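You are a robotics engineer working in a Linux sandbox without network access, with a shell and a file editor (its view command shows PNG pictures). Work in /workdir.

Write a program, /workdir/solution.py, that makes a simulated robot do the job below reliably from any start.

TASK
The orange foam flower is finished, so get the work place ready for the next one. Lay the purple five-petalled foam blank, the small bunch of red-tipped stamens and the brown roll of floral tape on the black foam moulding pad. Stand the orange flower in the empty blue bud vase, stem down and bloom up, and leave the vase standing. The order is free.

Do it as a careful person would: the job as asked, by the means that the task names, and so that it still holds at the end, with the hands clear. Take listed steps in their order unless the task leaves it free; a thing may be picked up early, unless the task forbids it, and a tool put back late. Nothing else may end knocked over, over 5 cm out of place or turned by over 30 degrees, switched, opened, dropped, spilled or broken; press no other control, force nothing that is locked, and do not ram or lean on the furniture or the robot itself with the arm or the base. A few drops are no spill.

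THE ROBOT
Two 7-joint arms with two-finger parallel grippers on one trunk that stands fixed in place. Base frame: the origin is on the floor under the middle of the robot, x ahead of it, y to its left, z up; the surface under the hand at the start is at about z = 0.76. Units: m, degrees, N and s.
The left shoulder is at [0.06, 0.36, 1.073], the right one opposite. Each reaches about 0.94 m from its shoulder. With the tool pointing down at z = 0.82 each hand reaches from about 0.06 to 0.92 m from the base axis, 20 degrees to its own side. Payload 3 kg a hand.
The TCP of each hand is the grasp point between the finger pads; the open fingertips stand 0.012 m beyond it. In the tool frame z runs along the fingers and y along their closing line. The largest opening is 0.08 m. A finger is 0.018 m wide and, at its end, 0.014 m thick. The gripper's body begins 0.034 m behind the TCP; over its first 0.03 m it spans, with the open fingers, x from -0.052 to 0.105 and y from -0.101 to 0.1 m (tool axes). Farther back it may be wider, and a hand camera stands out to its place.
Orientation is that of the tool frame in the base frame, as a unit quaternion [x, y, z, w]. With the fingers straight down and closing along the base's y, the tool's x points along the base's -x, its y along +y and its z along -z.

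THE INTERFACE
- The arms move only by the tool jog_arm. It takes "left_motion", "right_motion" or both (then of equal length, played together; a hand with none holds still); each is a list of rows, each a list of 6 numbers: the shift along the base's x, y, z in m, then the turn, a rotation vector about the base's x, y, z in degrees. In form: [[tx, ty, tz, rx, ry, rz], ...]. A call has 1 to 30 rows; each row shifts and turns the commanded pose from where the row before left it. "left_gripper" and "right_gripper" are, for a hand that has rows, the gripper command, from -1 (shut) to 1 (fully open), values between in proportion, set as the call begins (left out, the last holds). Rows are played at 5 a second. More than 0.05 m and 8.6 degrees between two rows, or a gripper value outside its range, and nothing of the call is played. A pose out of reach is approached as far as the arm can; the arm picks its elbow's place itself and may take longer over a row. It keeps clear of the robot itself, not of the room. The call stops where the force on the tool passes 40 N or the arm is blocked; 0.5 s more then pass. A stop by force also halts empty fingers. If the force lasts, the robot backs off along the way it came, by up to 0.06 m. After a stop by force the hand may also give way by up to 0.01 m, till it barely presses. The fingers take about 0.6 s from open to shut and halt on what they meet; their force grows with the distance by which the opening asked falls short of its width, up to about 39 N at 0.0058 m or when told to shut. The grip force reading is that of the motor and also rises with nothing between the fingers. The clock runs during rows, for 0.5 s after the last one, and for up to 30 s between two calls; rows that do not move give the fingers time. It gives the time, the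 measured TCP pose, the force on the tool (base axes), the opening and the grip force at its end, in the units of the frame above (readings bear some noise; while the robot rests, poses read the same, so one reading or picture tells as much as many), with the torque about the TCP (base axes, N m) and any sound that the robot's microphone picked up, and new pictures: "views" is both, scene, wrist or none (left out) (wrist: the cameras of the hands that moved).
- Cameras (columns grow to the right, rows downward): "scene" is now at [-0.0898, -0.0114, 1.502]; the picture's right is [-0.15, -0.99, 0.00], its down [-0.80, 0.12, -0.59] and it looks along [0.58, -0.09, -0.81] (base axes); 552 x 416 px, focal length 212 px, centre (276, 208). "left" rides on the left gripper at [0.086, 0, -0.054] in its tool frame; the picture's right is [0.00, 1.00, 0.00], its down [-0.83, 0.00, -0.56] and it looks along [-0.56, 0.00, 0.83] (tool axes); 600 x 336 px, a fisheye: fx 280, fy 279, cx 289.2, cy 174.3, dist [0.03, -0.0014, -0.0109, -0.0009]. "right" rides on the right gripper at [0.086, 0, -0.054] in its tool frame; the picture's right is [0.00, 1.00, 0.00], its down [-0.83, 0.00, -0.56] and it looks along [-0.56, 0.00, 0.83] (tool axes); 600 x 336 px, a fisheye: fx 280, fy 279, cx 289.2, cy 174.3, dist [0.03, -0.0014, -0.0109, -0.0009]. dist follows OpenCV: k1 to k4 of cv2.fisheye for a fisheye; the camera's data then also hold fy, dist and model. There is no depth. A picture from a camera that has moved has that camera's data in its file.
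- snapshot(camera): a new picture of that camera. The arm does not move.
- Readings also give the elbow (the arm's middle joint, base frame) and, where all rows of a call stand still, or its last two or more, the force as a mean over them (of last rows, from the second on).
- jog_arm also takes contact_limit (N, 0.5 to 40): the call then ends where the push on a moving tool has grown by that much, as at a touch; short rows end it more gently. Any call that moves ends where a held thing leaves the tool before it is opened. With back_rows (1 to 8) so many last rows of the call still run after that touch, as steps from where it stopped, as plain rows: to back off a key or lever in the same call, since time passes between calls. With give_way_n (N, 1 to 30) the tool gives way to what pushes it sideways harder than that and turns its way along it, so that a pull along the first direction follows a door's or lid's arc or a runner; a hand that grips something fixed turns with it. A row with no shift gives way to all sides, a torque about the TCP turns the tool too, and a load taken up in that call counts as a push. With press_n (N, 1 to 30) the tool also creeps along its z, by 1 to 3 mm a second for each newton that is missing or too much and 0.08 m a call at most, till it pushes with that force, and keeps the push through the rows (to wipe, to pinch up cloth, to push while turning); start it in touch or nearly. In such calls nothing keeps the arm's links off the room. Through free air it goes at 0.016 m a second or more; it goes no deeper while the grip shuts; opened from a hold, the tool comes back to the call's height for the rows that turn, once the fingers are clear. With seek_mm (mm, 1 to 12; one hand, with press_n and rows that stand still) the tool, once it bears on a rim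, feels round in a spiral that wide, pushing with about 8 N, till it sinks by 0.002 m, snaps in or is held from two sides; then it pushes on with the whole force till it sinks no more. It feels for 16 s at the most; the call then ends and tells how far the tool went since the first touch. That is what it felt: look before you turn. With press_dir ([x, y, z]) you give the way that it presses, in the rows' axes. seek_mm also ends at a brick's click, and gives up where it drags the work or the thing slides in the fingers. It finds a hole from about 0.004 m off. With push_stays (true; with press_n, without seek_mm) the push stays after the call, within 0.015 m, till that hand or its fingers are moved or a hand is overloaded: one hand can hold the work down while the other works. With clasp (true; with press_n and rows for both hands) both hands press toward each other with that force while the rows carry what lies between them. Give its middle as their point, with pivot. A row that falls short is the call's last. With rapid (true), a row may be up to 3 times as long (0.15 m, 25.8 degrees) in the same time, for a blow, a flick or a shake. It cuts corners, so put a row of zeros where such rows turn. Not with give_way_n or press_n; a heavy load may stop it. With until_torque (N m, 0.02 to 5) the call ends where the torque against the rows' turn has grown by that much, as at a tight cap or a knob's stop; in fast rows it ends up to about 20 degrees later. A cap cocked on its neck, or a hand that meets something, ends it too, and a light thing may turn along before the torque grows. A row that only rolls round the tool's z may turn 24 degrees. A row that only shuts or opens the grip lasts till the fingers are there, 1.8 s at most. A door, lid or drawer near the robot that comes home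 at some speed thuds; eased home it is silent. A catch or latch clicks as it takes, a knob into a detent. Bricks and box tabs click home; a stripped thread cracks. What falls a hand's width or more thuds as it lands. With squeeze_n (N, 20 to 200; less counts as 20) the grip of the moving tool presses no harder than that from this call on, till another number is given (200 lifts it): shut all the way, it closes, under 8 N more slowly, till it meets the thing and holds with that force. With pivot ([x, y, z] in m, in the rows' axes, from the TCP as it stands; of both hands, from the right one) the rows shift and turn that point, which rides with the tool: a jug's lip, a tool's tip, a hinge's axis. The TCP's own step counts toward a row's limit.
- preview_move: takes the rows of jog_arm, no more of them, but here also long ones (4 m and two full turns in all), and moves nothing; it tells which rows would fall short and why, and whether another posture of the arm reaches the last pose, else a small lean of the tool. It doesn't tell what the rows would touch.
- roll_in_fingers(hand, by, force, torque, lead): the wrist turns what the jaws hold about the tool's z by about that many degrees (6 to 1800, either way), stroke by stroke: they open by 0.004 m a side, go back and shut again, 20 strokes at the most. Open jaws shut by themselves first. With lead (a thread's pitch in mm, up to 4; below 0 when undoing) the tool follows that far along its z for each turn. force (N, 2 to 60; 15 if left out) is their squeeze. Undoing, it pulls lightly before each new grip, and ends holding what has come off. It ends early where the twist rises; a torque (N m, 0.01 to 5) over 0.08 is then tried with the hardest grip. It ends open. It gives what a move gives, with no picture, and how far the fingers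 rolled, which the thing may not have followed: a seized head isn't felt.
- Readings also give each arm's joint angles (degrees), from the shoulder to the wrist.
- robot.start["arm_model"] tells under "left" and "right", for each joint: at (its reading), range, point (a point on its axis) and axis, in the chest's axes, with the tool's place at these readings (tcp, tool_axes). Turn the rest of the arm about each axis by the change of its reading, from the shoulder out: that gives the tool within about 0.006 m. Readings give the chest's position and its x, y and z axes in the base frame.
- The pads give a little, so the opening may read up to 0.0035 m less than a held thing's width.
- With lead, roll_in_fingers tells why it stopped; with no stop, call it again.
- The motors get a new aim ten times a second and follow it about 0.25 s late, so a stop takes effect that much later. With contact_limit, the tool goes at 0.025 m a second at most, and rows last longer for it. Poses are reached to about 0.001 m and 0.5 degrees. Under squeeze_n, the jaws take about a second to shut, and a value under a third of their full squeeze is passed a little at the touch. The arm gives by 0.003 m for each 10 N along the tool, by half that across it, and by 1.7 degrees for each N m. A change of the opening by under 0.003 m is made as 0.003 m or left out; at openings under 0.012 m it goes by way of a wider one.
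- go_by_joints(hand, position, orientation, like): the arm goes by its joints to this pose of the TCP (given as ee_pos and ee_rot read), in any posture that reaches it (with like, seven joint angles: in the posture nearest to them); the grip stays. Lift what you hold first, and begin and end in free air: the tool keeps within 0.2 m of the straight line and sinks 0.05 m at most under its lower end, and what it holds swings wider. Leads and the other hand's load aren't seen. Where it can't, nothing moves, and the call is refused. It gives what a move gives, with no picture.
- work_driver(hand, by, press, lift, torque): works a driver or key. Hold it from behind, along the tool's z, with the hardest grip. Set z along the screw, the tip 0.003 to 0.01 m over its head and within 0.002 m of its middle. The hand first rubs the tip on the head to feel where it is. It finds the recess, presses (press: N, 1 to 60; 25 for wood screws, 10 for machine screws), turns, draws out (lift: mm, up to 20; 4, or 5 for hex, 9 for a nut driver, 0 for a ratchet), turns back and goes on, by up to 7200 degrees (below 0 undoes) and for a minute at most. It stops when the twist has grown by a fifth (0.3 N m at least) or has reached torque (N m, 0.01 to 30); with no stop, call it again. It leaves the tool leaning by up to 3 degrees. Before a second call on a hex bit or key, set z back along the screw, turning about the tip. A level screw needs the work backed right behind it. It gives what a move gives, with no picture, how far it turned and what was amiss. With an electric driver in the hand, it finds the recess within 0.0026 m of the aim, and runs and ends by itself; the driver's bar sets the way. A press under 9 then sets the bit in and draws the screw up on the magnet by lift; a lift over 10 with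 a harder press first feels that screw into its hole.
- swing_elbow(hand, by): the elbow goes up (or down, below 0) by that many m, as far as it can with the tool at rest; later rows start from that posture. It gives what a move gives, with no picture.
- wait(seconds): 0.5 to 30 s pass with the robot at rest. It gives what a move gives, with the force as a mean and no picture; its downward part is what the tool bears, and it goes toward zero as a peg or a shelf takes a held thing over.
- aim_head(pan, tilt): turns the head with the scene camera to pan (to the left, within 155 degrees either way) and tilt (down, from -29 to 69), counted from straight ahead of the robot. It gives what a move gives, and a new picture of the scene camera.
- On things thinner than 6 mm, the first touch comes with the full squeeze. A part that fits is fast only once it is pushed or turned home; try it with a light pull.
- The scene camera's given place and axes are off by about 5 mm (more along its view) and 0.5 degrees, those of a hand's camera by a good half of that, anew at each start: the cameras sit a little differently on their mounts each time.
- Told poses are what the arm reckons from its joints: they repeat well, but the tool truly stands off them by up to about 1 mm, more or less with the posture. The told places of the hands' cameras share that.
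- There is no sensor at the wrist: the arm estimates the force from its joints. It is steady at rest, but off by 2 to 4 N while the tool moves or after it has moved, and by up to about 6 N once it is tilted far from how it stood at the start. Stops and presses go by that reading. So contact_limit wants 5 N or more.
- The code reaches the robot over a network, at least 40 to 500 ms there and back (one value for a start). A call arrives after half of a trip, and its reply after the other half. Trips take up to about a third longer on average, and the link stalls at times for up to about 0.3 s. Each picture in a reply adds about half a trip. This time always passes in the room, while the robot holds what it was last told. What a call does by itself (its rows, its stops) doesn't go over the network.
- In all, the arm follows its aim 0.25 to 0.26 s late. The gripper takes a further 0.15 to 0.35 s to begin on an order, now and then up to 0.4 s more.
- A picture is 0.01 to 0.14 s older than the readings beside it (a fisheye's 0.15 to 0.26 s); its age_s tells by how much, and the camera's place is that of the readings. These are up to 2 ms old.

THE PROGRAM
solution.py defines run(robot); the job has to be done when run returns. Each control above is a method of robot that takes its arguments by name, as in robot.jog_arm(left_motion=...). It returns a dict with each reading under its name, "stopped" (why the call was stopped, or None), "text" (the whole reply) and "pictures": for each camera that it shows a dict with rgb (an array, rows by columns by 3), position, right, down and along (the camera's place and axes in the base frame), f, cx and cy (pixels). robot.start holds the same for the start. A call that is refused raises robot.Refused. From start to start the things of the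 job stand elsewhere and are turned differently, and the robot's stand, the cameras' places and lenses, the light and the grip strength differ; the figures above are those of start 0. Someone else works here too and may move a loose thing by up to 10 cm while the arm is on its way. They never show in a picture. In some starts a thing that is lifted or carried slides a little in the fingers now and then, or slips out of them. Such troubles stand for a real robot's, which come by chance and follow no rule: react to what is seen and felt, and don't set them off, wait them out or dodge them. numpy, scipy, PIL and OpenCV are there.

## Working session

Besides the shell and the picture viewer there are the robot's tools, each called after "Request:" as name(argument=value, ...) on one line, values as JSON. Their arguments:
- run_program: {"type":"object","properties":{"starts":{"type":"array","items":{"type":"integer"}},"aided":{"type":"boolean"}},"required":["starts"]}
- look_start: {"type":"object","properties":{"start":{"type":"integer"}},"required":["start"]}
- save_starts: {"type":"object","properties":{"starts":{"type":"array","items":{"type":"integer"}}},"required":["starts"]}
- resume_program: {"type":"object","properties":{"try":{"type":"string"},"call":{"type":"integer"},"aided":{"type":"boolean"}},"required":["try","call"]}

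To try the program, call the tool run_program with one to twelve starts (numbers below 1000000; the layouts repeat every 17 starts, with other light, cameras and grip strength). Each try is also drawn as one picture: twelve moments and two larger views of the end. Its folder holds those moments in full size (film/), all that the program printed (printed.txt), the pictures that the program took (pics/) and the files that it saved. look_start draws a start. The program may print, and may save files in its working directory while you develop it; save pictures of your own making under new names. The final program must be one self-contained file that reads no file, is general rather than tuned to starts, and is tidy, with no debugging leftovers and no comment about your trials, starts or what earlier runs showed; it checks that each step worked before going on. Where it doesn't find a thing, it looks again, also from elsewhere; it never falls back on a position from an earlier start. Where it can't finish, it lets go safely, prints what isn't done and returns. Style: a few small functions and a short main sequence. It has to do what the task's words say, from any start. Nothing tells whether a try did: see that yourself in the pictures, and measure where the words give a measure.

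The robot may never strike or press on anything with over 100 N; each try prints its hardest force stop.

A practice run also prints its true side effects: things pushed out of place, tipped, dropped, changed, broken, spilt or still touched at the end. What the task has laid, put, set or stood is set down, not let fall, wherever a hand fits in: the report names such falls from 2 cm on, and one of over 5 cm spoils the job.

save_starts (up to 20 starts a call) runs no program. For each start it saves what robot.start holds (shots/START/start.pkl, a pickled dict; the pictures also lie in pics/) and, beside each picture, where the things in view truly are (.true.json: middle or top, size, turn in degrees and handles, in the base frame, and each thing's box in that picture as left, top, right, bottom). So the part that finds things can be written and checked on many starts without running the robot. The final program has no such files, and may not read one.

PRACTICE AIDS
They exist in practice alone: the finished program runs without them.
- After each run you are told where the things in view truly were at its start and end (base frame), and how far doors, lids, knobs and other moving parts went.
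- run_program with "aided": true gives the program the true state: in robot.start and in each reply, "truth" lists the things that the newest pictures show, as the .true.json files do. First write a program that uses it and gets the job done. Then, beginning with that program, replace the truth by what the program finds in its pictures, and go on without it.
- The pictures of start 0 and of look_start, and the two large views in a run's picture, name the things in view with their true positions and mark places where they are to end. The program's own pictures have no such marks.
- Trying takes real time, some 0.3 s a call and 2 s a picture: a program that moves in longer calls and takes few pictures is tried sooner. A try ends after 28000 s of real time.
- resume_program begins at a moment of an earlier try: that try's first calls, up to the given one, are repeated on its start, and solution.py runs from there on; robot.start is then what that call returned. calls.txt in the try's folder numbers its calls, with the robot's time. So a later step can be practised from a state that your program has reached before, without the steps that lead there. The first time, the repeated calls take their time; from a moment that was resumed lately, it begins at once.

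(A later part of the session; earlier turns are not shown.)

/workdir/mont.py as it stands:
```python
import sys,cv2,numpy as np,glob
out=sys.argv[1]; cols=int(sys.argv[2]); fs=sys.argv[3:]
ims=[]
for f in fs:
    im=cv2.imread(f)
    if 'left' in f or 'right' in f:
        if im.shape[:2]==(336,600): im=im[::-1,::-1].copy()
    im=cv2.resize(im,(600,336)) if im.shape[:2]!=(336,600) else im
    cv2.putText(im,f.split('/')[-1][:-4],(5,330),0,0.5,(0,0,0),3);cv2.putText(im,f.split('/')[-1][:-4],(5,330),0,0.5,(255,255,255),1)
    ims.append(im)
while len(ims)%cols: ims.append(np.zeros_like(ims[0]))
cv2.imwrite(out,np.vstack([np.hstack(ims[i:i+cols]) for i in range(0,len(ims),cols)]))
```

```bash
cd /workdir; head -c 900 runs/005_start0/printed.txt; ls runs/005_start0/pics/*.png | xargs -n1 basename | tr '\n' ' '; python3 mont.py v/m.png 3 $(ls runs/005_start0/pics/*right.png runs/005_start0/pics/*left.png | grep -v 000_ | sort -t/ -k4)
```

```text
down t 8.4 [0.6154, 0.1728, 0.7828] F [0.1, 0.4, 0.8] open 0.0399 0.1 q [11.1, 34.0, 7.0, 118.1, -8.4, 28.1, 24.3]
   wrist [0.5348 0.2097 0.99  ]
shut t 10.0 [0.6154, 0.1729, 0.7829] F [0.3, 0.5, 0.8] open 0.0012 38.9 q [11.1, 34.0, 7.0, 118.2, -8.4, 28.0, 24.3]
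   wrist [0.5343 0.2099 0.9896]
lift t 12.0 [0.5861, 0.1732, 0.84] F [2.1, 1.2, -0.4] open 0.0015 38.9 q [10.5, 23.2, 8.7, 125.7, -6.7, 31.2, 24.2]
   wrist [0.5047 0.2096 1.0468]
up t 16.7 [0.6966, 0.2123, 1.0125] F [1.6, 1.0, 0.3] open 0.0015 39.6 q [-58.6, 66.7, 65.4, 126.3, -49.4, -28.7, -28.3]
   wrist [0.5142 0.3348 0.9658]
over t 18.8 [0.7643, 0.1435, 1.0014] F [1.1, -1.3, 2.6] open 0.0015 38.4 q [-42.7, 71.9, 63.5, 109.4, -44.8, -25.9, -29.9]
   wrist [0.5806 0.2656 0.9555]
obs1 t 22.1 [0.7062, 0.0376, 1.0166] F [-0.2, 0.7, -0.4] open 0.0801 0.0 q [18.5, 32.2, 14.2, 87.8, 4.5, 42.7, -33.4]
   wrist [ 0.593  -0.0618  1.18000_left.png 000_right.png 000_scene.png 002_left.png 003_left.png 006_left.png 007_left.png 009_left.png 009_scene.png 011_right.png 013_right.png 014_right.png 018_right.png 018_scene.png 021_right.png 021_scene.png 025_right.png 028_right.png 030_right.png 037_right.png 042_right.png 044_right.png 
```

View /workdir/v/m.png

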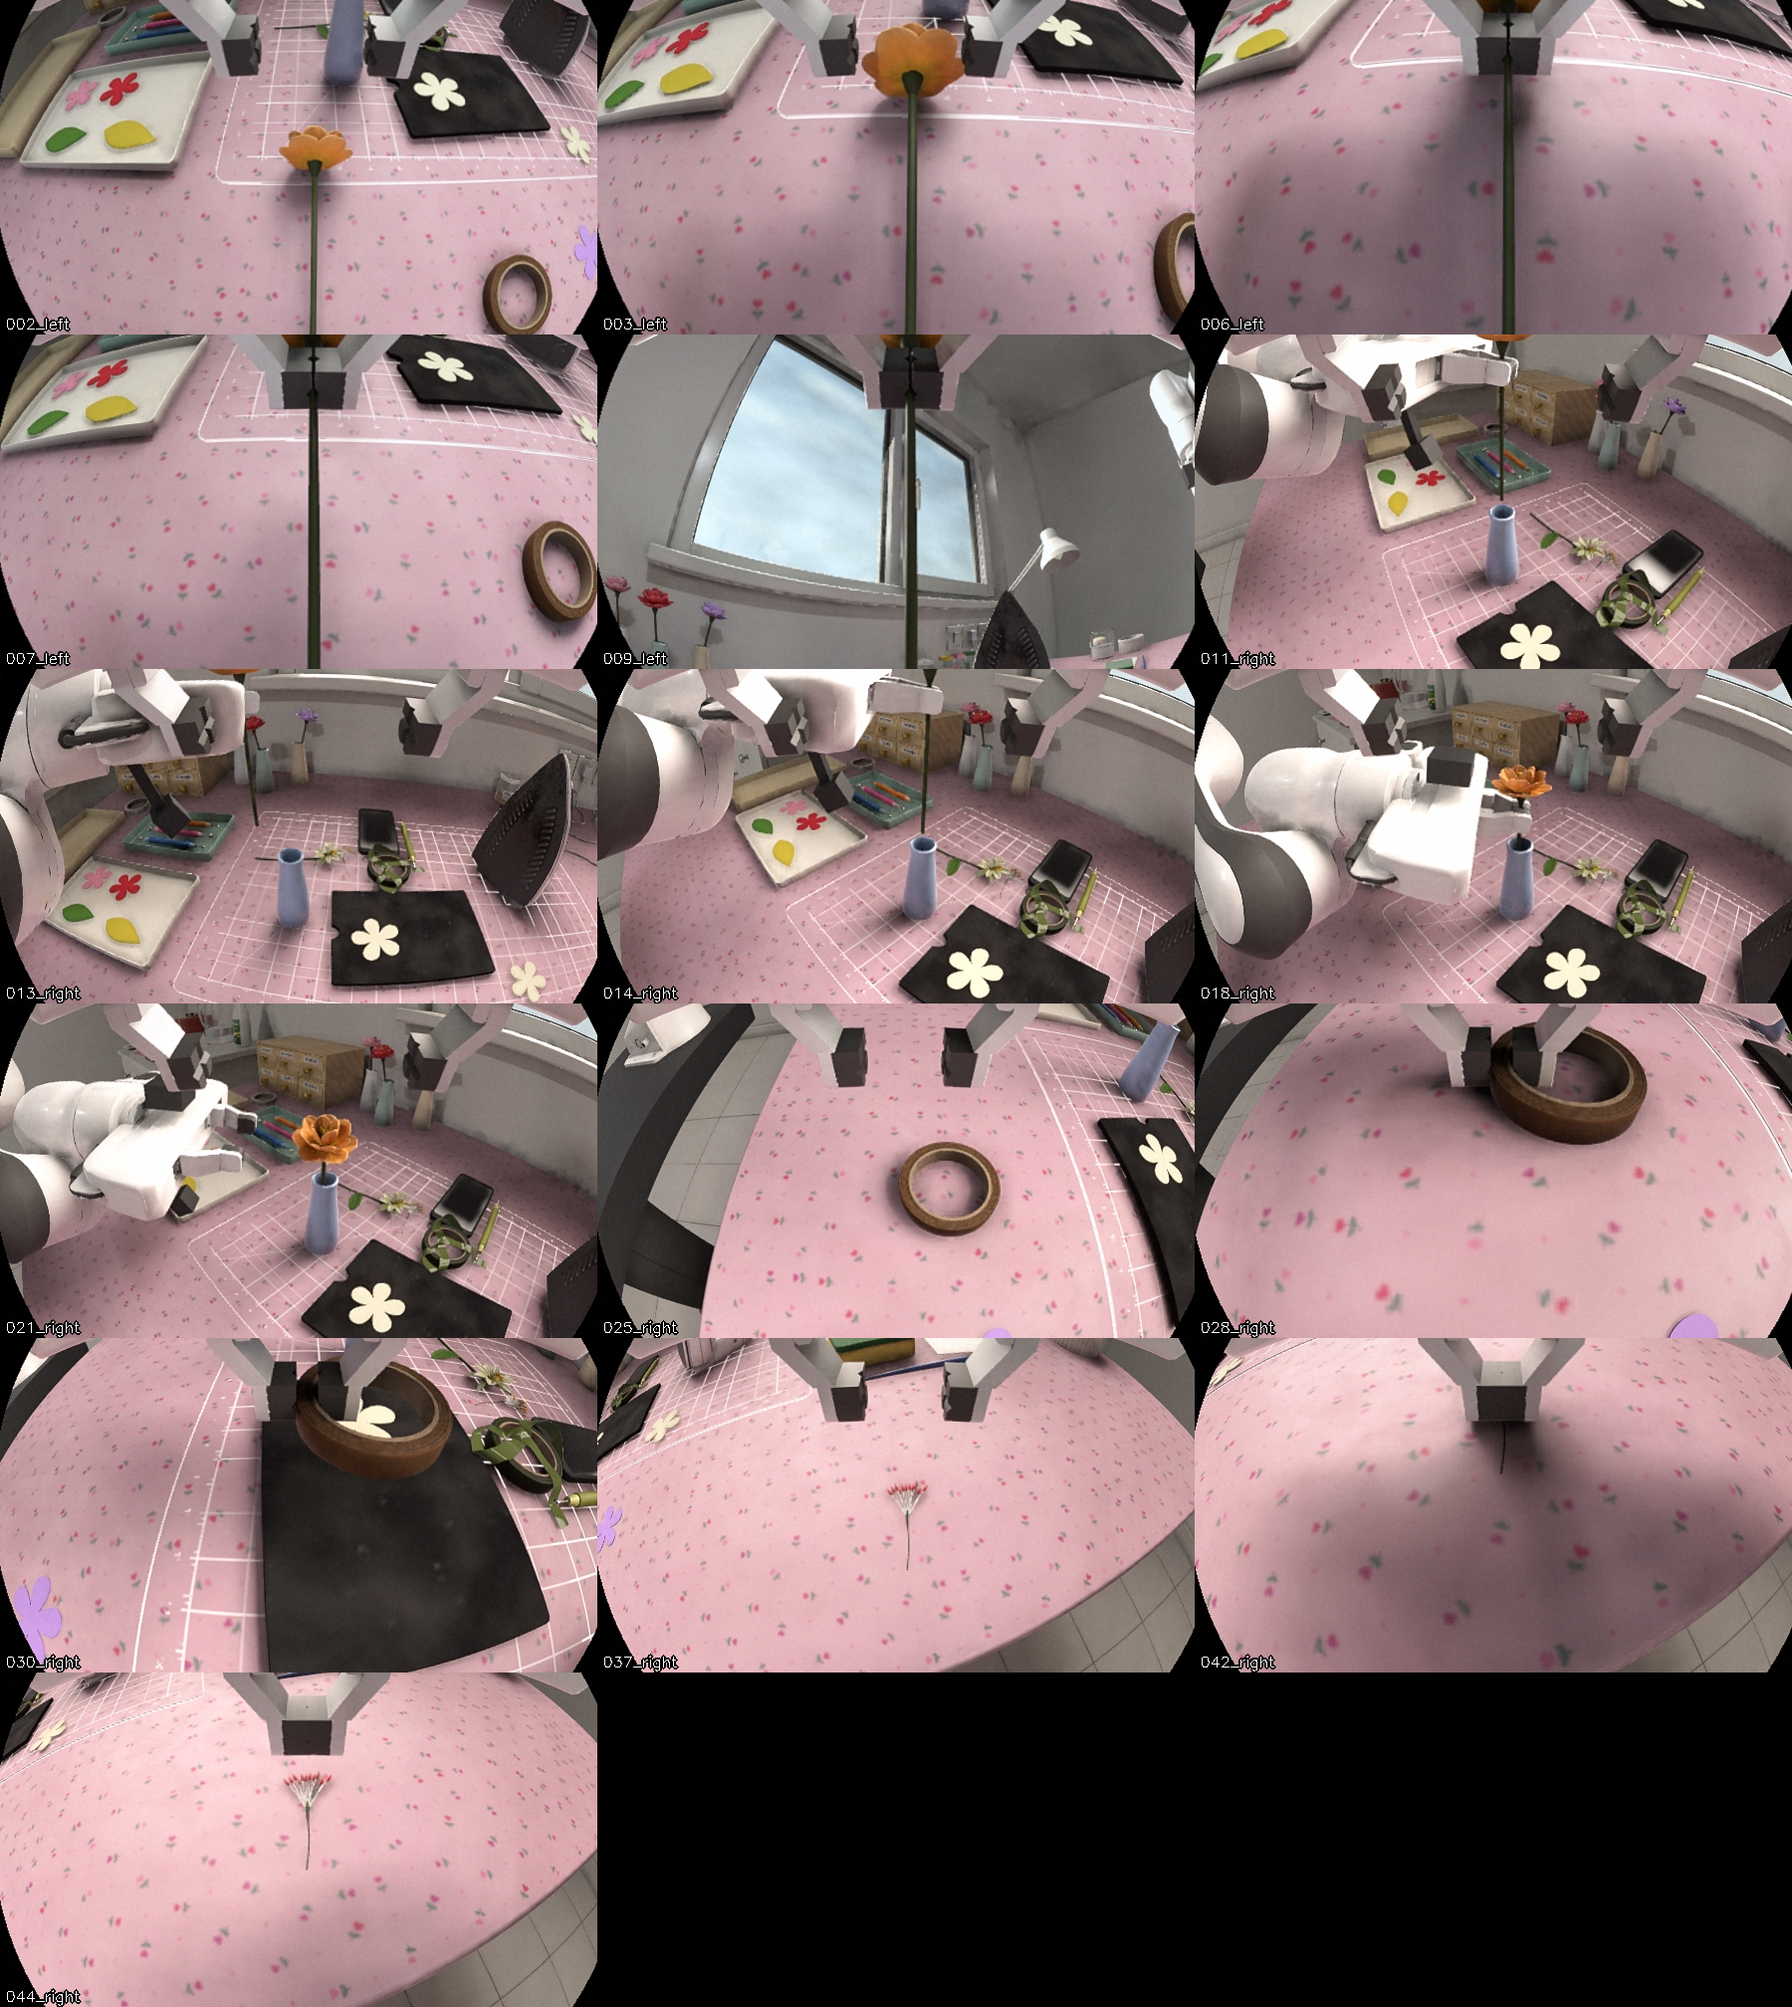

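View /workdir/runs/005_start0/film.png

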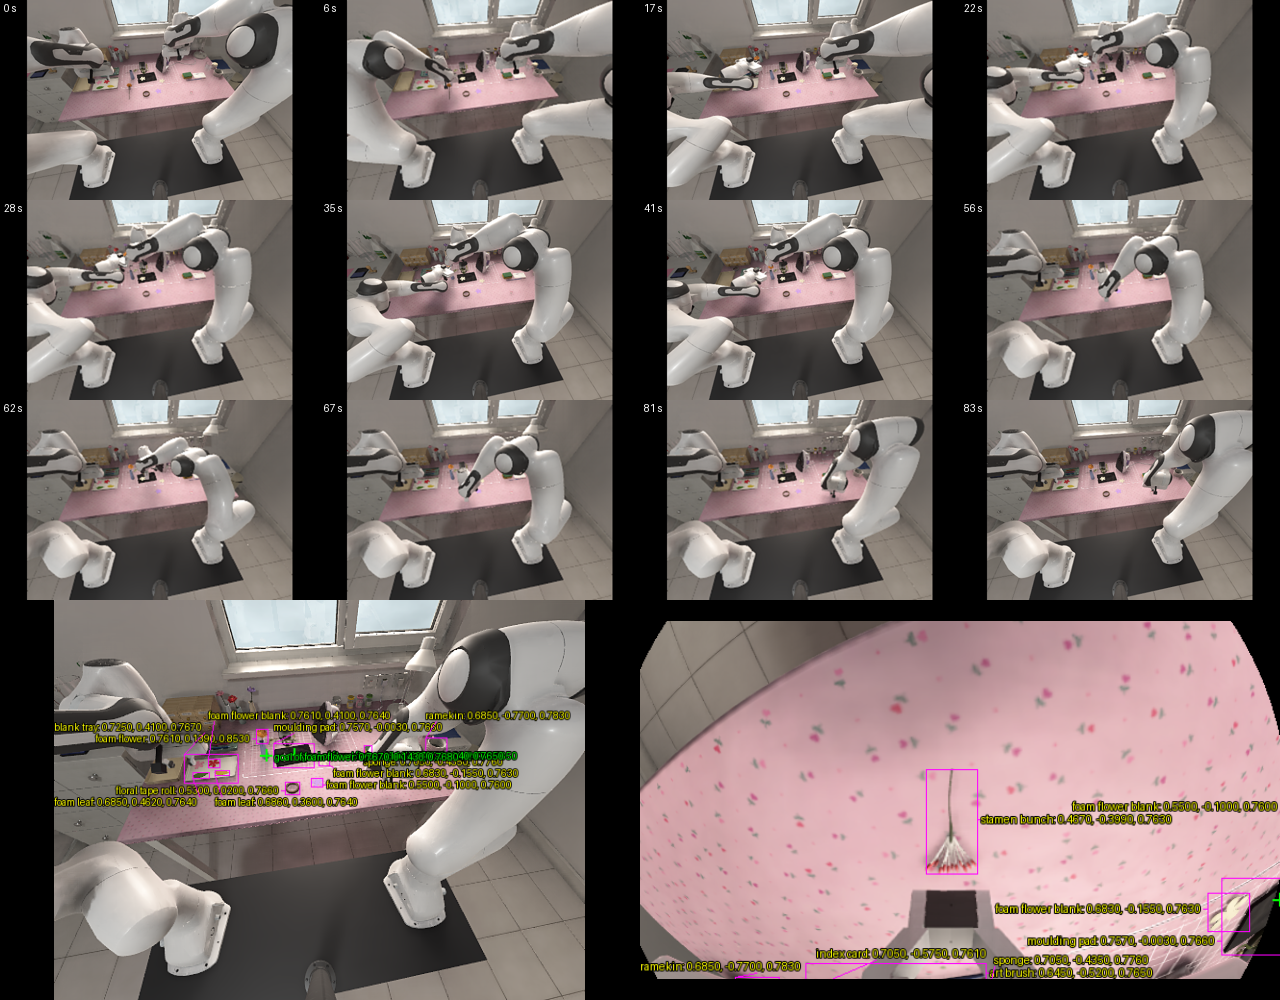

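```bash
cd /workdir; cat > base2.py <<'E'
import numpy as np, cv2, pickle
from scipy.spatial.transform import Rotation as Rot
np.set_printoptions(precision=4, suppress=True)
TABLE=0.76
def attitude(yaw,pitch=0.):
    return Rot.from_euler('ZY',[yaw,180-pitch],degrees=True)
def heading(d): return np.array([np.cos(np.radians(d)),np.sin(np.radians(d)),0.])
LOG=[];PICS=[]
class Hand:
    def __init__(s,robot,side): s.robot,s.side,s.now=robot,side,robot.start
    def read(s,k): return np.array(s.now[f'{s.side}_{k}'])
    def angles(s):
        _,y,z=Rot.from_quat(s.read('ee_rot')).as_matrix().T
        yaw=(np.degrees(np.arctan2(-y[0],y[1]))+110)%360-110
        return np.array([yaw,np.degrees(np.arctan2(z@heading(yaw),-z[2]))])
    def play(s,rows,opening=None,**kw):
        if opening is not None: kw[s.side+'_gripper']=opening/0.04-1
        s.now=s.robot.jog_arm(**{s.side+'_motion':np.asarray(rows,float).tolist()},**kw)
        if s.now['stopped'] and 'contact_limit' not in kw: LOG.append('STOP '+s.now['stopped'])
        return s.now['stopped']
    def move(s,p,yaw=None,pitch=0.,step=0.04,**kw):
        a0=s.angles(); a1=a0 if yaw is None else np.array([yaw,pitch]); d=np.asarray(p)-s.read('ee_pos')
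        n=int(max(np.linalg.norm(d)/step,np.linalg.norm(a1-a0)/7))+1
        T=[Rot.from_quat(s.read('ee_rot'))]+[attitude(*a) for a in np.linspace(a0,a1,n+1)[1:]]
        rows=[np.r_[d/n,(b*a.inv()).as_rotvec(degrees=True)] for a,b in zip(T,T[1:])]
        for i in range(0,n,30):
            st=s.play(rows[i:i+30],**kw)
            if st: return st
    def still(s,n=1,opening=None,**kw): return s.play(np.zeros((n,6)),opening,**kw)
    def shot(s,tag):
        r=s.robot.snapshot(camera=s.side); p=r['pictures'][s.side]; PICS.append((tag,p,r.get('truth'),s.read('ee_pos'),s.read('ee_rot'))); return r
    def log(s,tag):
        r=s.now;h=s.side
        LOG.append(f"{tag} t{r['time_s']} {r[h+'_ee_pos']} a{s.angles().round(1)} F{r[h+'_force']} o{r[h+'_opening']} {r[h+'_finger_force']} q{r[h+'_joint angles']} elbow{r[h+'_elbow']} wristz {fk(s.robot.start['arm_model'][h],r[h+'_joint angles'])[4][2]:.3f}")
def fk(model,q):
    pts=[np.array(p) for p in model['point']]+[np.array(model['tcp'])]; ax=[np.array(a) for a in model['axis']]
    for i in range(7):
        R=Rot.from_rotvec(ax[i]/np.linalg.norm(ax[i])*np.radians(q[i]-model['at'][i]))
        for j in range(i+1,8): pts[j]=pts[i]+R.apply(pts[j]-pts[i])
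        for j in range(i+1,7): ax[j]=R.apply(ax[j])
    return np.array(pts)+[0,0,1.073]
def thing(r,name,near=None):
    c=[t for t in r['truth'] if t['name']==name]
    if near is not None: c.sort(key=lambda t:np.linalg.norm(np.array(t['centre'][:2])-near[:2]))
    return c[0] if c else None
E
cat > exp.py <<'E'
def observe(R,mouth,az,tag):
    elev=35;d=heading(az)*np.cos(np.radians(elev))-[0,0,np.sin(np.radians(elev))]
    pitch=25
    R.move(mouth+[0,0,0.02]-0.34*d-attitude(az,pitch).apply([0.086,0,-0.054]),az,pitch); R.log(tag); return R.shot(tag)
def run(robot):
    try: go(robot)
    finally:
        pickle.dump(PICS,open('data.pkl','wb')); open('log.txt','w').write('\n'.join(LOG)+'\n')
def go(robot):
    L,R=Hand(robot,'left'),Hand(robot,'right'); s0=robot.start
    fl=np.array(thing(s0,'foam flower')['centre']); pad=np.array(thing(s0,'moulding pad')['centre'])
    R.move(R.read('ee_pos')*[1,1,0]+[0,0,1.06]); R.move([0.42,-0.42,1.06],0)
    L.move([0.5,0.15,1.06],0); r=L.shot('survey_left')
    va=np.array(thing(r,'blue bud vase')['top']); mouth=va+[0,0,0.094]
    L.move([va[0]-0.09,va[1],1.02],0); r=L.shot('vase')
    fl=np.array(thing(r,'foam flower')['centre']) if thing(r,'foam flower') else fl
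    ax=heading(0)*np.cos(np.radians(8))+[0,0,np.sin(np.radians(8))]; gp=fl+(0.125-0.087)*ax
    L.move(gp+[-0.05,0,0.16],0,opening=0.04); r=L.shot('flower')
    fl=np.array(thing(r,'foam flower')['centre']); gp=fl+(0.125-0.087)*ax
    L.move(gp+[0,0,0.04],0); L.shot('flower_near')
    L.move(gp+[0,0,0.002],0,contact_limit=6); L.still(1,0); L.log('shut')
    L.move(gp+[-0.03,0,0.04],step=0.02); L.shot('flower_held')
    az=-80
    L.move([gp[0]-0.03,gp[1]+0.03,0.93],az/2,40)
    L.move([gp[0]-0.0,gp[1]+0.06,1.027],az,82); L.log('up')
    L.move(mouth+[0,0,0.165]+attitude(az,82).apply([0,0,-0.002]),az,82); L.log('over')
    R.move([0.45,-0.25,1.08],30,25)
    observe(R,mouth,75,'obs'); r=observe(R,mouth,30,'obs'); LOG.append(str(thing(r,'foam flower'))+str(thing(r,'bud vase')))
    L.move(L.read('ee_pos')-[0,0,0.15],contact_limit=6); L.log('in')
    L.still(3,0.05); L.move(L.read('ee_pos')+attitude(az,82).apply([0,0,-0.07]),step=0.02); L.log('back')
    L.move(L.read('ee_pos')+[-0.05,0.03,0.13]); 
    r=R.shot('standing'); LOG.append(str(thing(r,'foam flower'))+str(thing(r,'bud vase')))
    L.move([0.42,0.42,1.06],0); L.log('park')
    R.move([0.42,-0.12,1.02],0); ra=R.shot('survey_right')
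    R.move([0.42,-0.40,1.02],0); rb=R.shot('survey_right')
    R.move([pad[0]-0.03,pad[1],1.04],0); R.log('padlook'); R.shot('pad')
    s=thing(rb,'stamen bunch',pad-[.3,.2,0]) if thing(rb,'stamen bunch',pad-[.3,.2,0]) and thing(rb,'stamen bunch',pad-[.3,.2,0])['centre'][0]<pad[0] else thing(ra,'stamen bunch',pad-[.3,.2,0])
    def carry(p,z=0.81):
        R.move(R.read('ee_pos')*[1,1,0]+[0,0,z],step=0.02); r=R.shot('held'); R.log('lifted')
        R.move([pad[0]-0.2,p[1],z],0); lean=float(np.clip(np.degrees((np.hypot(p[0]-0.06,p[1]+0.36)-0.775)/0.2),0,15))
        R.move([p[0],p[1],z],0,lean); R.shot('over_pad'); R.log('overpad')
        R.move([p[0],p[1],0.79]); R.move([p[0],p[1],0.775],contact_limit=5,step=0.003); R.log('padtouch')
    def leave():
        R.move(R.read('ee_pos')*[1,1,0]+[0,0,0.82],step=0.02); R.move([pad[0]-0.05,pad[1]-0.05,1.04],0); r=R.shot('pad')
        for n in ('stamen bunch','floral tape roll','foam flower blank'): LOG.append(str(thing(r,n,pad+[0,-0.04,0]))[:330])
    c=np.array(s['centre']); yaw=(s['yaw']+90+80)%180-80
    R.move(c+[0,0,0.25],yaw,opening=0.025); R.move(c+[0,0,0.11]); r=R.shot('stamens')
    s=thing(r,'stamen bunch',c); c=np.array(s['centre']); yaw=(s['yaw']+90+80)%180-80
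    R.move([c[0],c[1],0.79],yaw); R.shot('stamens_near'); R.move([c[0],c[1],0.765],contact_limit=5,step=0.003); R.log('touch')
    R.still(4,0,press_n=4); R.log('pinch')
    carry(pad+[0.03,-0.068,0]); R.still(3,0.014); leave()
    c=np.array(thing(ra,'foam flower blank',pad+[-0.207,-0.097,0])['centre'])
    R.move(c+[0,0,0.25],0,opening=0.018); R.move(c+[0,0,0.11]); r=R.shot('blank'); c=np.array(thing(r,'foam flower blank',c)['centre'])
    R.move([c[0],c[1],0.785]); R.move([c[0],c[1],0.765],contact_limit=5,step=0.003); R.log('touch')
    R.still(2,press_n=7); R.still(5,0,press_n=7); R.log('pinch')
    p=pad+[-0.031,-0.034,0]; carry(p); R.still(2,press_n=5); R.still(4,0.024,press_n=5)
    R.move([p[0],p[1],0.81],step=0.02); r=R.shot('blank_laid'); LOG.append(str(thing(r,'foam flower blank',p))[:330])
    R.move([p[0],p[1],0.80],opening=0.0); R.move([p[0],p[1],0.77],contact_limit=8,step=0.003); R.still(2,press_n=10); R.log('smooth'); R.still(4,0.02,press_n=8)
    leave()
    c=np.array(thing(ra,'floral tape roll',pad-[.3,0,0])['centre'])
    R.move(c+[0,-0.029,0.25],0,opening=0.03); R.move(c+[0,-0.029,0.11]); r=R.shot('tape'); c=np.array(thing(r,'floral tape roll',c)['centre'])
    R.move([c[0],c[1]-0.029,0.79]); R.move([c[0],c[1]-0.029,0.775],contact_limit=6); R.still(1,0); R.log('tape')
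    carry(pad+[0.033,-0.009-0.029,0]); R.still(3,0.018); leave()
E
cat base2.py exp.py > solution.py
```

```text
(no output)
```

Request:
run_program(starts=[7,15,2], aided=true)

```text
start 7: the program ran to its end; ended at 154 s after 94 calls; force stops 0; side effects: moulding pad was pushed out of place; picture: runs/006_start7/film.png
truly, at the start (base frame, m): floral tape roll middle [0.587, -0.28, 0.766], turned 35.0 degrees; moulding pad middle [0.807, -0.103, 0.766]; foam flower blank middle [0.6, -0.2, 0.76], its own corners [[0.576, -0.219, 0.76], [0.61, -0.228, 0.76], [0.63, -0.195, 0.76], [0.601, -0.171, 0.76]], 100% lying open; stamen bunch middle [0.529, -0.15, 0.763], turned 76.0 degrees; foam flower middle [0.628, 0.073, 0.775], turned -90.0 degrees; blue bud vase top [0.827, 0.078, 0.768], turned -180.0 degrees; foam leaf middle [0.736, 0.26, 0.764], its own corners [[0.725, 0.284, 0.764], [0.721, 0.242, 0.764], [0.742, 0.238, 0.764], [0.755, 0.277, 0.764]], 100% lying open; foam leaf middle [0.735, 0.362, 0.764], its own corners [[0.717, 0.38, 0.764], [0.727, 0.34, 0.764], [0.748, 0.343, 0.764], [0.747, 0.385, 0.764]], 100% lying open; blank tray middle [0.775, 0.31, 0.767], turned -90.0 degrees; foam flower blank middle [0.811, 0.31, 0.764], its own corners [[0.781, 0.306, 0.764], [0.805, 0.281, 0.764], [0.839, 0.299, 0.764], [0.827, 0.334, 0.764]], 100% lying open; foam flower blank middle [0.811, 0.384, 0.764], its own corners [[0.783, 0.396, 0.764], [0.791, 0.362, 0.764], [0.83, 0.36, 0.764], [0.837, 0.397, 0.764]], 100% lying open; foam flower blank middle [0.733, -0.255, 0.763], its own corners [[0.702, -0.256, 0.763], [0.724, -0.283, 0.763], [0.76, -0.269, 0.763], [0.752, -0.233, 0.763]], 100% lying open; bud vase middle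 [0.827, 0.078, 0.812], turned -180.0 degrees; ball tool middle [0.923, 0.29, 0.77], turned 90.0 degrees; iron middle [0.936, -0.336, 0.858], turned -63.0 degrees; sponge middle [0.755, -0.535, 0.776]
truly, at the end (base frame, m): floral tape roll middle [0.845, -0.113, 0.768], turned 30.0 degrees; moulding pad middle [0.76, -0.055, 0.766]; foam flower blank middle [0.716, -0.069, 0.772], its own corners [[0.687, -0.072, 0.776], [0.712, -0.097, 0.775], [0.745, -0.078, 0.771], [0.731, -0.045, 0.772]], 100% lying open; stamen bunch middle [0.528, -0.148, 0.763], turned 65.0 degrees; foam flower middle [0.819, 0.075, 0.855], turned -156.0 degrees; blue bud vase top [0.827, 0.078, 0.768], turned -180.0 degrees; iron middle [0.936, -0.336, 0.858], turned -63.0 degrees; foam flower blank middle [0.733, -0.255, 0.763], its own corners [[0.702, -0.256, 0.763], [0.724, -0.283, 0.763], [0.76, -0.269, 0.763], [0.752, -0.233, 0.763]], 100% lying open; cutting mat middle [0.875, -0.15, 0.761], turned -90.0 degrees; foam flower blank middle [0.765, -0.011, 0.769], its own corners [[0.746, 0.013, 0.769], [0.737, -0.021, 0.769], [0.77, -0.041, 0.769], [0.794, -0.012, 0.769]], 100% lying open; loose tape end middle [0.917, -0.082, 0.773], its own corners [[0.935, -0.138, 0.763], [0.948, -0.096, 0.774], [0.947, -0.095, 0.763], [0.924, -0.141, 0.763]], 93% lying open; floral tape roll middle [0.918, -0.081, 0.768], turned -90.0 degrees; bud vase middle [0.827, 0.078, 0.812], turned -180.0 degrees; ball tool middle [0.995, -0.119, 0.768], turned -34.0 degrees; stamen bunch middle [0.934, -0.013, 0.766], turned -90.0 degrees; finished foam flower middle [0.923, 0.056, 0.773], turned -90.0 degrees
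truly, parts that move: iron heat dial turns from 0 (shut) to 270 (open) degrees: 0 at the start, 0 to 0 on the way, 0 at the end

start 15: the program ran to its end; ended at 135 s after 94 calls; force stops 0; side effects: none; picture: runs/006_start15/film.png
truly, at the start (base frame, m): floral tape roll middle [0.348, -0.216, 0.766], turned -30.0 degrees; moulding pad middle [0.657, -0.103, 0.766]; foam flower blank middle [0.45, -0.2, 0.76], its own corners [[0.426, -0.219, 0.76], [0.46, -0.228, 0.76], [0.48, -0.195, 0.76], [0.451, -0.171, 0.76]], 100% lying open; stamen bunch middle [0.419, -0.108, 0.763], turned -158.0 degrees; foam flower middle [0.478, 0.073, 0.775], turned -90.0 degrees; blue bud vase top [0.613, 0.055, 0.768], turned -154.0 degrees; iron middle [0.786, -0.336, 0.858], turned -63.0 degrees; foam flower blank middle [0.583, -0.255, 0.763], its own corners [[0.552, -0.256, 0.763], [0.574, -0.283, 0.763], [0.61, -0.269, 0.763], [0.602, -0.233, 0.763]], 100% lying open; sponge middle [0.605, -0.535, 0.776]; foam leaf middle [0.586, 0.26, 0.764], its own corners [[0.575, 0.283, 0.764], [0.571, 0.242, 0.764], [0.592, 0.237, 0.764], [0.605, 0.277, 0.764]], 100% lying open; bud vase middle [0.613, 0.055, 0.812], turned -154.0 degrees; blank tray middle [0.625, 0.31, 0.767], turned -90.0 degrees; foam leaf middle [0.585, 0.362, 0.764], its own corners [[0.567, 0.38, 0.764], [0.577, 0.34, 0.764], [0.598, 0.343, 0.764], [0.597, 0.384, 0.764]], 100% lying open; cutting mat middle [0.725, -0.15, 0.761], turned -90.0 degrees; foam flower blank middle [0.661, 0.31, 0.764], its own corners [[0.631, 0.306, 0.764], [0.655, 0.281, 0.764], [0.689, 0.299, 0.764], [0.677, 0.334, 0.764]], 100% lying open; foam flower blank middle [0.661, 0.384, 0.764],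 its own corners [[0.633, 0.396, 0.764], [0.641, 0.362, 0.764], [0.68, 0.36, 0.764], [0.687, 0.396, 0.764]], 100% lying open
truly, at the end (base frame, m): floral tape roll middle [0.689, -0.115, 0.775], turned -28.0 degrees; moulding pad middle [0.65, -0.09, 0.766]; foam flower blank middle [0.622, -0.126, 0.772], its own corners [[0.599, -0.143, 0.777], [0.633, -0.153, 0.775], [0.652, -0.12, 0.771], [0.622, -0.098, 0.774]], 100% lying open; stamen bunch middle [0.669, -0.203, 0.763], turned -33.0 degrees; foam flower middle [0.605, 0.053, 0.855], turned -150.0 degrees; blue bud vase top [0.613, 0.055, 0.768], turned -154.0 degrees; iron middle [0.786, -0.336, 0.858], turned -63.0 degrees; foam flower blank middle [0.626, -0.048, 0.769], its own corners [[0.597, -0.037, 0.769], [0.607, -0.071, 0.769], [0.646, -0.07, 0.769], [0.651, -0.034, 0.769]], 100% lying open; foam flower blank middle [0.583, -0.255, 0.763], its own corners [[0.552, -0.256, 0.763], [0.574, -0.283, 0.763], [0.61, -0.269, 0.763], [0.602, -0.233, 0.763]], 100% lying open; cutting mat middle [0.725, -0.15, 0.761], turned -90.0 degrees; bud vase middle [0.613, 0.055, 0.812], turned -154.0 degrees; loose tape end middle [0.765, -0.079, 0.773], its own corners [[0.782, -0.136, 0.763], [0.798, -0.096, 0.774], [0.797, -0.095, 0.763], [0.771, -0.139, 0.763]], 93% lying open; floral tape roll middle [0.769, -0.079, 0.768], turned -94.0 degrees; foam leaf middle [0.585, 0.362, 0.764], its own corners [[0.567, 0.38, 0.764], [0.577, 0.34, 0.764], [0.598, 0.343, 0.764], [0.597, 0.384, 0.764]], 100% lying open; ball tool middle [0.845, -0.12, 0.768], turned -38.0 degrees; stamen bunch middle [0.784, -0.013, 0.766], turned -90.0 degrees
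truly, parts that move: iron heat dial turns from 0 (shut) to 270 (open) degrees: 0 at the start, 0 to 0 on the way, 0 at the end

start 2: the program ran to its end; ended at 130 s after 94 calls; force stops 0; side effects: none; picture: runs/006_start2/film.png
truly, at the start (base frame, m): floral tape roll middle [0.418, -0.013, 0.766], turned -34.0 degrees; moulding pad middle [0.707, 0.047, 0.766]; foam flower blank middle [0.5, -0.05, 0.76], its own corners [[0.476, -0.069, 0.76], [0.51, -0.078, 0.76], [0.53, -0.045, 0.76], [0.501, -0.021, 0.76]], 100% lying open; stamen bunch middle [0.463, -0.349, 0.763], turned 119.0 degrees; foam flower middle [0.528, 0.223, 0.775], turned -90.0 degrees; blue bud vase top [0.709, 0.28, 0.768], turned -75.0 degrees; foam flower blank middle [0.633, -0.105, 0.763], its own corners [[0.602, -0.106, 0.763], [0.624, -0.133, 0.763], [0.66, -0.119, 0.763], [0.652, -0.083, 0.763]], 100% lying open; iron middle [0.836, -0.186, 0.858], turned -63.0 degrees; foam leaf middle [0.636, 0.41, 0.764], its own corners [[0.625, 0.434, 0.764], [0.621, 0.392, 0.764], [0.642, 0.388, 0.764], [0.655, 0.427, 0.764]], 100% lying open; bud vase middle [0.709, 0.28, 0.812], turned -75.0 degrees; blank tray middle [0.675, 0.46, 0.767], turned -90.0 degrees; foam leaf middle [0.635, 0.512, 0.764], its own corners [[0.617, 0.53, 0.764], [0.627, 0.49, 0.764], [0.648, 0.493, 0.764], [0.647, 0.535, 0.764]], 100% lying open; foam flower blank middle [0.691, 0.09, 0.769], its own corners [[0.664, 0.102, 0.769], [0.672, 0.068, 0.769], [0.71, 0.066, 0.769], [0.718, 0.103, 0.769]], 100% lying open; cutting mat middle [0.775, 0.0, 0.761], turned -90.0 degrees; foam flower blank middle [0.711, 0.46, 0.764], its own corners [[0.681, 0.456, 0.764], [0.705, 0.431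, 0.764], [0.739, 0.449, 0.764], [0.727, 0.484, 0.764]], 100% lying open; sponge middle [0.655, -0.385, 0.776]
truly, at the end (base frame, m): floral tape roll middle [0.684, 0.034, 0.779], turned -34.0 degrees; moulding pad middle [0.707, 0.047, 0.766]; foam flower blank middle [0.675, 0.004, 0.773], its own corners [[0.654, -0.006, 0.779], [0.681, -0.015, 0.778], [0.702, -0.006, 0.776], [0.683, 0.027, 0.769]], 86% lying open; stamen bunch middle [0.717, -0.024, 0.773], turned 102.0 degrees; foam flower middle [0.704, 0.286, 0.855], turned -151.0 degrees; blue bud vase top [0.709, 0.28, 0.768], turned -75.0 degrees; iron middle [0.836, -0.186, 0.858], turned -63.0 degrees; foam flower blank middle [0.691, 0.091, 0.769], its own corners [[0.664, 0.104, 0.769], [0.671, 0.069, 0.769], [0.709, 0.067, 0.769], [0.718, 0.103, 0.769]], 100% lying open; foam flower blank middle [0.633, -0.105, 0.763], its own corners [[0.602, -0.106, 0.763], [0.624, -0.133, 0.763], [0.66, -0.119, 0.763], [0.652, -0.083, 0.763]], 100% lying open; cutting mat middle [0.775, 0.0, 0.761], turned -90.0 degrees; loose tape end middle [0.817, 0.068, 0.773], its own corners [[0.835, 0.012, 0.763], [0.848, 0.054, 0.774], [0.848, 0.055, 0.763], [0.824, 0.009, 0.763]], 94% lying open; floral tape roll middle [0.818, 0.069, 0.768], turned -90.0 degrees; ball tool middle [0.895, 0.031, 0.768], turned -33.0 degrees; foam leaf middle [0.636, 0.41, 0.764], its own corners [[0.625, 0.434, 0.764], [0.621, 0.392, 0.764], [0.642, 0.388, 0.764], [0.655, 0.427, 0.764]], 100% lying open; stamen bunch middle [0.834, 0.137, 0.766], turned -90.0 degrees; finished foam flower middle [0.823, 0.206, 0.773], turned -90.0 degrees
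truly, parts that move: iron heat dial turns from 0 (shut) to 270 (open) degrees: 0 at the start, 0 to 0 on the way, 0 at the end
```

```bash
cd /workdir; for s in 7 15 2; do echo == $s; grep -v "^{\|^None" runs/006_start$s/log.txt | cut -c1-175 | sed 's/ elbow.*wristz/ wz/' | if [ $s = 7 ]; then cat; else grep -v "lifted\|obs\|park\|shut\|back"| sed 's/ q\[.*//' ; fi; grep "^in " runs/006_start$s/log.txt | sed 's/.* q/q/'; done
cat > dm.py <<'E'
import sys,pickle,cv2,numpy as np
out,cols,sc=sys.argv[1],int(sys.argv[2]),float(sys.argv[3]); tags=sys.argv[4].split(','); ims=[]
for d in sys.argv[5:]:
    for i,(tag,p,*_) in enumerate(pickle.load(open(d+'/data.pkl','rb'))):
        if tag in tags or str(i) in tags or tags==['all']:
            im=cv2.resize(p['rgb'][::-1,::-1,::-1],None,fx=sc,fy=sc,interpolation=cv2.INTER_AREA); t=f"{d.split('start')[1]}:{i} {tag}"
            cv2.putText(im,t,(3,im.shape[0]-4),0,0.4,(0,0,0),3);cv2.putText(im,t,(3,im.shape[0]-4),0,0.4,(255,255,255),1); ims.append(im)
while len(ims)%cols: ims.append(np.zeros_like(ims[0]))
cv2.imwrite(out,np.vstack([np.hstack(ims[i:i+cols]) for i in range(0,len(ims),cols)]))
E
python3 dm.py v/m.png 5 0.55 pad,over_pad,blank_laid,held runs/006_start7 runs/006_start15
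```

```text
== 7
shut t16.6 [0.6655, 0.0733, 0.7828] a[0. 0.] F[0.5, -1.8, 1.6] o0.0014 36.7 q[18.4, 44.7, 7.6, 97.4, -8.6, 38.4, 30.6] wz 0.990
up t23.9 [0.6654, 0.1334, 1.0275] a[-80.3  82.1] F[0.6, -2.6, -1.5] o0.0014 37.1 q[-63.8, 98.7, 87.3, 120.6, -32.4, 25.4, -67.7] wz 1.023
over t25.9 [0.8263, 0.0787, 1.0275] a[-80.4  81.9] F[-0.6, -2.5, -0.4] o0.0014 37.1 q[-33.6, 85.7, 82.9, 76.9, 0.3, 37.4, -88.8] wz 1.055
obs t30.8 [0.7809, -0.0942, 1.065] a[74.9 25. ] F[-1.1, -2.2, 0.5] o0.0801 0.0 q[22.6, 34.9, -9.4, 74.1, 30.9, 61.8, -72.0] wz 1.241
obs t33.6 [0.674, -0.0115, 1.064] a[29.5 25.7] F[-1.5, -2.1, 0.4] o0.0801 0.0 q[50.3, 17.9, -22.2, 106.1, 11.7, 31.9, -7.5] wz 1.213
in t40.8 [0.8272, 0.0796, 0.894] a[-79.9  82.1] F[-0.4, -2.7, 2.6] o0.0014 36.6 q[-27.9, 87.4, 69.5, 70.3, 19.5, 39.8, -109.2] wz 0.951
back t44.8 [0.8151, 0.1484, 0.9037] a[-79.9  82.1] F[-0.5, -2.0, -0.7] o0.05 0.0 q[-37.7, 84.5, 69.1, 78.3, 19.6, 42.2, -109.9] wz 0.962
park t51.3 [0.4194, 0.42, 1.0602] a[0.2 0.1] F[-0.4, -0.8, 1.9] o0.05 0.1 q[-152.1, 39.1, 145.4, 150.8, -23.3, 64.8, 10.4] wz 1.267
padlook t60.4 [0.7774, -0.1021, 1.0407] a[0. 0.] F[-2.3, -3.0, -0.3] o0.0801 0.0 q[38.4, 49.9, -35.5, 54.4, 26.3, 82.6, 10.0] wz 1.248
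touch t71.6 [0.5285, -0.15, 0.772] a[-14.1   0. ] F[-0.1, -1.5, 1.9] o0.0252 0.1 q[56.2, 32.3, -27.6, 130.7, 36.7, 24.5, 12.3] wz 0.979
pinch t74.0 [0.5286, -0.1499, 0.772] a[-14.1   0. ] F[-0.9, -1.1, 4.1] o0.0 35.7 q[56.2, 32.3, -27.6, 130.7, 36.7, 24.5, 12.3] wz 0.979
lifted t75.3 [0.5285, -0.1499, 0.809] a[-14.1   0. ] F[-1.4, -2.6, -0.4] o0.0 27.6 q[59.9, 26.9, -32.4, 132.6, 31.3, 27.8, 16.2] wz 1.016
overpad t79.4 [0.8367, -0.171, 0.8106] a[0.1 7.1] F[-1.7, 0.0, -1.1] o0.0 27.3 q[28.5, 66.3, -25.3, 58.6, 26.6, 53.1, 3.7] wz 1.005
padtouch t83.3 [0.8381, -0.1697, 0.7804] a[0.1 7.5] F[-3.5, -0.7, 4.0] o0.0 27.1 q[27.8, 70.1, -24.6, 55.8, 26.3, 51.6, 4.5] wz 0.975
touch t98.3 [0.6008, -0.1996, 0.7735] a[-0.3 -0.1] F[-0.2, -2.0, 1.9] o0.0178 0.1 q[40.6, 35.6, -22.0, 121.2, 27.3, 28.1, -1.8] wz 0.981
pinch t102.2 [0.6005, -0.1995, 0.7734] a[-0.2  0.1] F[-1.0, -1.8, 7.4] o0.0021 36.9 q[40.2, 35.4, -21.6, 121.4, 27.7, 27.7, -2.4] wz 0.981
lifted t103.4 [0.6001, -0.2005, 0.8067] a[-0.2 -0.3] F[-0.1, -3.8, 0.0] o0.0021 36.6 q[42.3, 31.0, -24.5, 122.7, 24.1, 31.3, 0.2] wz 1.015
overpad t107.2 [0.7767, -0.1365, 0.8096] a[-0.2 -0. ] F[-1.9, -1.9, 1.8] o0.0021 37.1 q[32.0, 58.1, -21.6, 71.1, 22.7, 54.9, 6.9] wz 1.016
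padtouch t111.1 [0.7768, -0.1363, 0.7816] a[-0.2  0. ] F[-1.2, -1.4, 5.0] o0.0021 36.7 q[31.6, 61.1, -20.9, 69.6, 22.6, 53.3, 7.3] wz 0.989
smooth t122.0 [0.7769, -0.1364, 0.7802] a[-0.2  0.1] F[-1.4, -1.0, 8.4] o0.0 28.8 q[30.9, 61.0, -20.0, 69.8, 22.4, 52.6, 7.1] wz 0.987
tape t138.2 [0.5869, -0.3086, 0.7759] a[0.3 0.2] F[-1.6, -1.9, 2.9] o0.008 37.3 q[28.1, 31.0, -19.6, 128.8, 26.3, 23.7, -13.5] wz 0.982
lifted t139.5 [0.587, -0.3083, 0.8097] a[0.5 0.1] F[-0.4, -1.4, -0.8] o0.008 36.7 q[31.1, 26.2, -23.3, 130.2, 22.0, 27.1, -10.2] wz 1.017
overpad t144.0 [0.8394, -0.1405, 0.8107] a[-0.3 10.1] F[-1.5, -1.4, -0.4] o0.0077 37.1 q[27.8, 66.1, -20.1, 57.9, 19.7, 49.1, 9.5] wz 0.999
padtouch t147.3 [0.8404, -0.1407, 0.7862] a[-0.5 10.2] F[-1.4, -1.0, 2.2] o0.0077 37.1 q[27.3, 69.3, -19.7, 55.7, 19.4, 48.2, 10.1] wz 0.974
q[-27.9, 87.4, 69.5, 70.3, 19.5, 39.8, -109.2] elbow[0.376, 0.4399, 1.0589] wristz 0.951
== 15
up t24.2 [0.5164, 0.1333, 1.0261] a[-79.6  82.1] F[0.6, 0.9, 0.2] o0.0013 41.7
over t25.8 [0.6129, 0.0572, 1.0274] a[-80.3  82. ] F[0.4, 1.9, 1.7] o0.0013 41.9
in t39.2 [0.6126, 0.0561, 0.8943] a[-80.2  82.1] F[-0.2, 0.4, 1.3] o0.0013 41.6
padlook t56.1 [0.6266, -0.103, 1.0407] a[-0.3 -0.5] F[-0.5, -0.9, 0.0] o0.0799 0.1
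touch t64.7 [0.4191, -0.1086, 0.7722] a[-67.8   0.3] F[1.0, 0.4, 0.3] o0.0254 0.2
pinch t67.0 [0.4192, -0.1086, 0.7722] a[-67.8   0.3] F[-0.5, -0.4, 6.0] o0.0 37.1
overpad t73.1 [0.6869, -0.1717, 0.8093] a[-0.  -0.2] F[-0.7, -1.0, 0.0] o0.0 37.6
padtouch t76.2 [0.687, -0.1708, 0.7808] a[0. 0.] F[1.6, -0.8, 1.9] o0.0 37.8
touch t87.5 [0.4505, -0.1997, 0.774] a[0. 0.] F[1.2, 0.0, 0.1] o0.0182 0.0
pinch t90.5 [0.4515, -0.1993, 0.7739] a[-0.5 -0.1] F[-0.9, -0.1, 6.7] o0.002 41.8
overpad t94.7 [0.6275, -0.1368, 0.8108] a[0.1 0. ] F[-0.5, 0.4, -0.6] o0.002 41.9
padtouch t97.8 [0.6261, -0.1364, 0.7822] a[0.1 0.1] F[-1.1, 0.0, 1.9] o0.002 42.3
smooth t107.4 [0.6273, -0.1359, 0.7801] a[0.1 0.5] F[0.6, -0.9, 8.5] o0.0 32.3
tape t121.9 [0.3481, -0.2463, 0.7748] a[-0.3 -0.2] F[-0.1, 0.5, 0.7] o0.0079 41.7
overpad t126.8 [0.6902, -0.1417, 0.811] a[0.1 0.1] F[-0.6, 0.4, -1.5] o0.0079 41.8
padtouch t129.5 [0.6895, -0.1414, 0.783] a[0.1 0.1] F[0.6, -0.1, 1.0] o0.0079 42.1
q[-56.3, 97.2, 73.8, 125.9, -11.2, 8.4, -95.4] elbow[0.298, 0.575, 1.0108] wristz 0.931
== 2
up t21.5 [0.5647, 0.2832, 1.0273] a[-80.2  81.9] F[1.8, -4.5, 0.5] o0.0015 27.0
over t23.2 [0.7095, 0.2812, 1.0266] a[-79.6  81.8] F[-0.1, -1.9, 0.3] o0.0015 26.9
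in t36.4 [0.7092, 0.2806, 0.8938] a[-79.7  81.9] F[0.4, -2.9, 1.1] o0.0015 27.5
padlook t52.9 [0.6778, 0.0478, 1.0394] a[ 0.  -0.1] F[-2.3, -2.2, 0.5] o0.0799 0.0
touch t62.2 [0.4626, -0.3481, 0.7723] a[29.2  0.2] F[-2.1, -0.2, 0.5] o0.0252 0.1
pinch t64.3 [0.4631, -0.3489, 0.7727] a[29.2  0.3] F[-1.7, -0.9, 3.7] o0.0004 26.8
overpad t71.5 [0.714, -0.0225, 0.8107] a[-0.3  0. ] F[-0.6, -3.2, 0.4] o0.0004 26.1
padtouch t74.0 [0.7192, -0.0256, 0.8025] a[-0.8  0.1] F[-1.8, -1.2, 1.6] o0.0004 25.9
touch t86.0 [0.5005, -0.051, 0.7738] a[0.1 0. ] F[-1.6, -1.2, 1.9] o0.0181 0.1
pinch t93.3 [0.5004, -0.0501, 0.774] a[0.2 0.2] F[-2.0, -2.5, 6.8] o0.0022 13.5
overpad t97.5 [0.6746, 0.0129, 0.81] a[0.1 0.3] F[-1.2, -1.4, 1.5] o0.0022 13.5
padtouch t100.4 [0.6755, 0.0105, 0.7933] a[-0.5  0.5] F[-2.6, -1.2, 3.0] o0.0022 13.4
smooth t107.7 [0.6752, 0.0117, 0.7904] a[-0.3  0.3] F[-1.8, -1.3, 1.0] o0.0 19.1
tape t119.2 [0.4183, -0.0422, 0.7747] a[-0.3  0.1] F[-1.2, -2.1, 3.3] o0.0085 26.9
overpad t123.4 [0.68, 0.0083, 0.8108] a[0.2 0. ] F[-1.3, -1.0, 1.3] o0.0081 26.7
padtouch t125.4 [0.6831, 0.0062, 0.809] a[-0.2 -0. ] F[-2.1, -1.4, 0.4] o0.0081 27.2
q[-67.8, 86.2, 72.5, 106.2, 6.7, 41.6, -107.7] elbow[0.253, 0.624, 1.0691] wristz 0.950
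```

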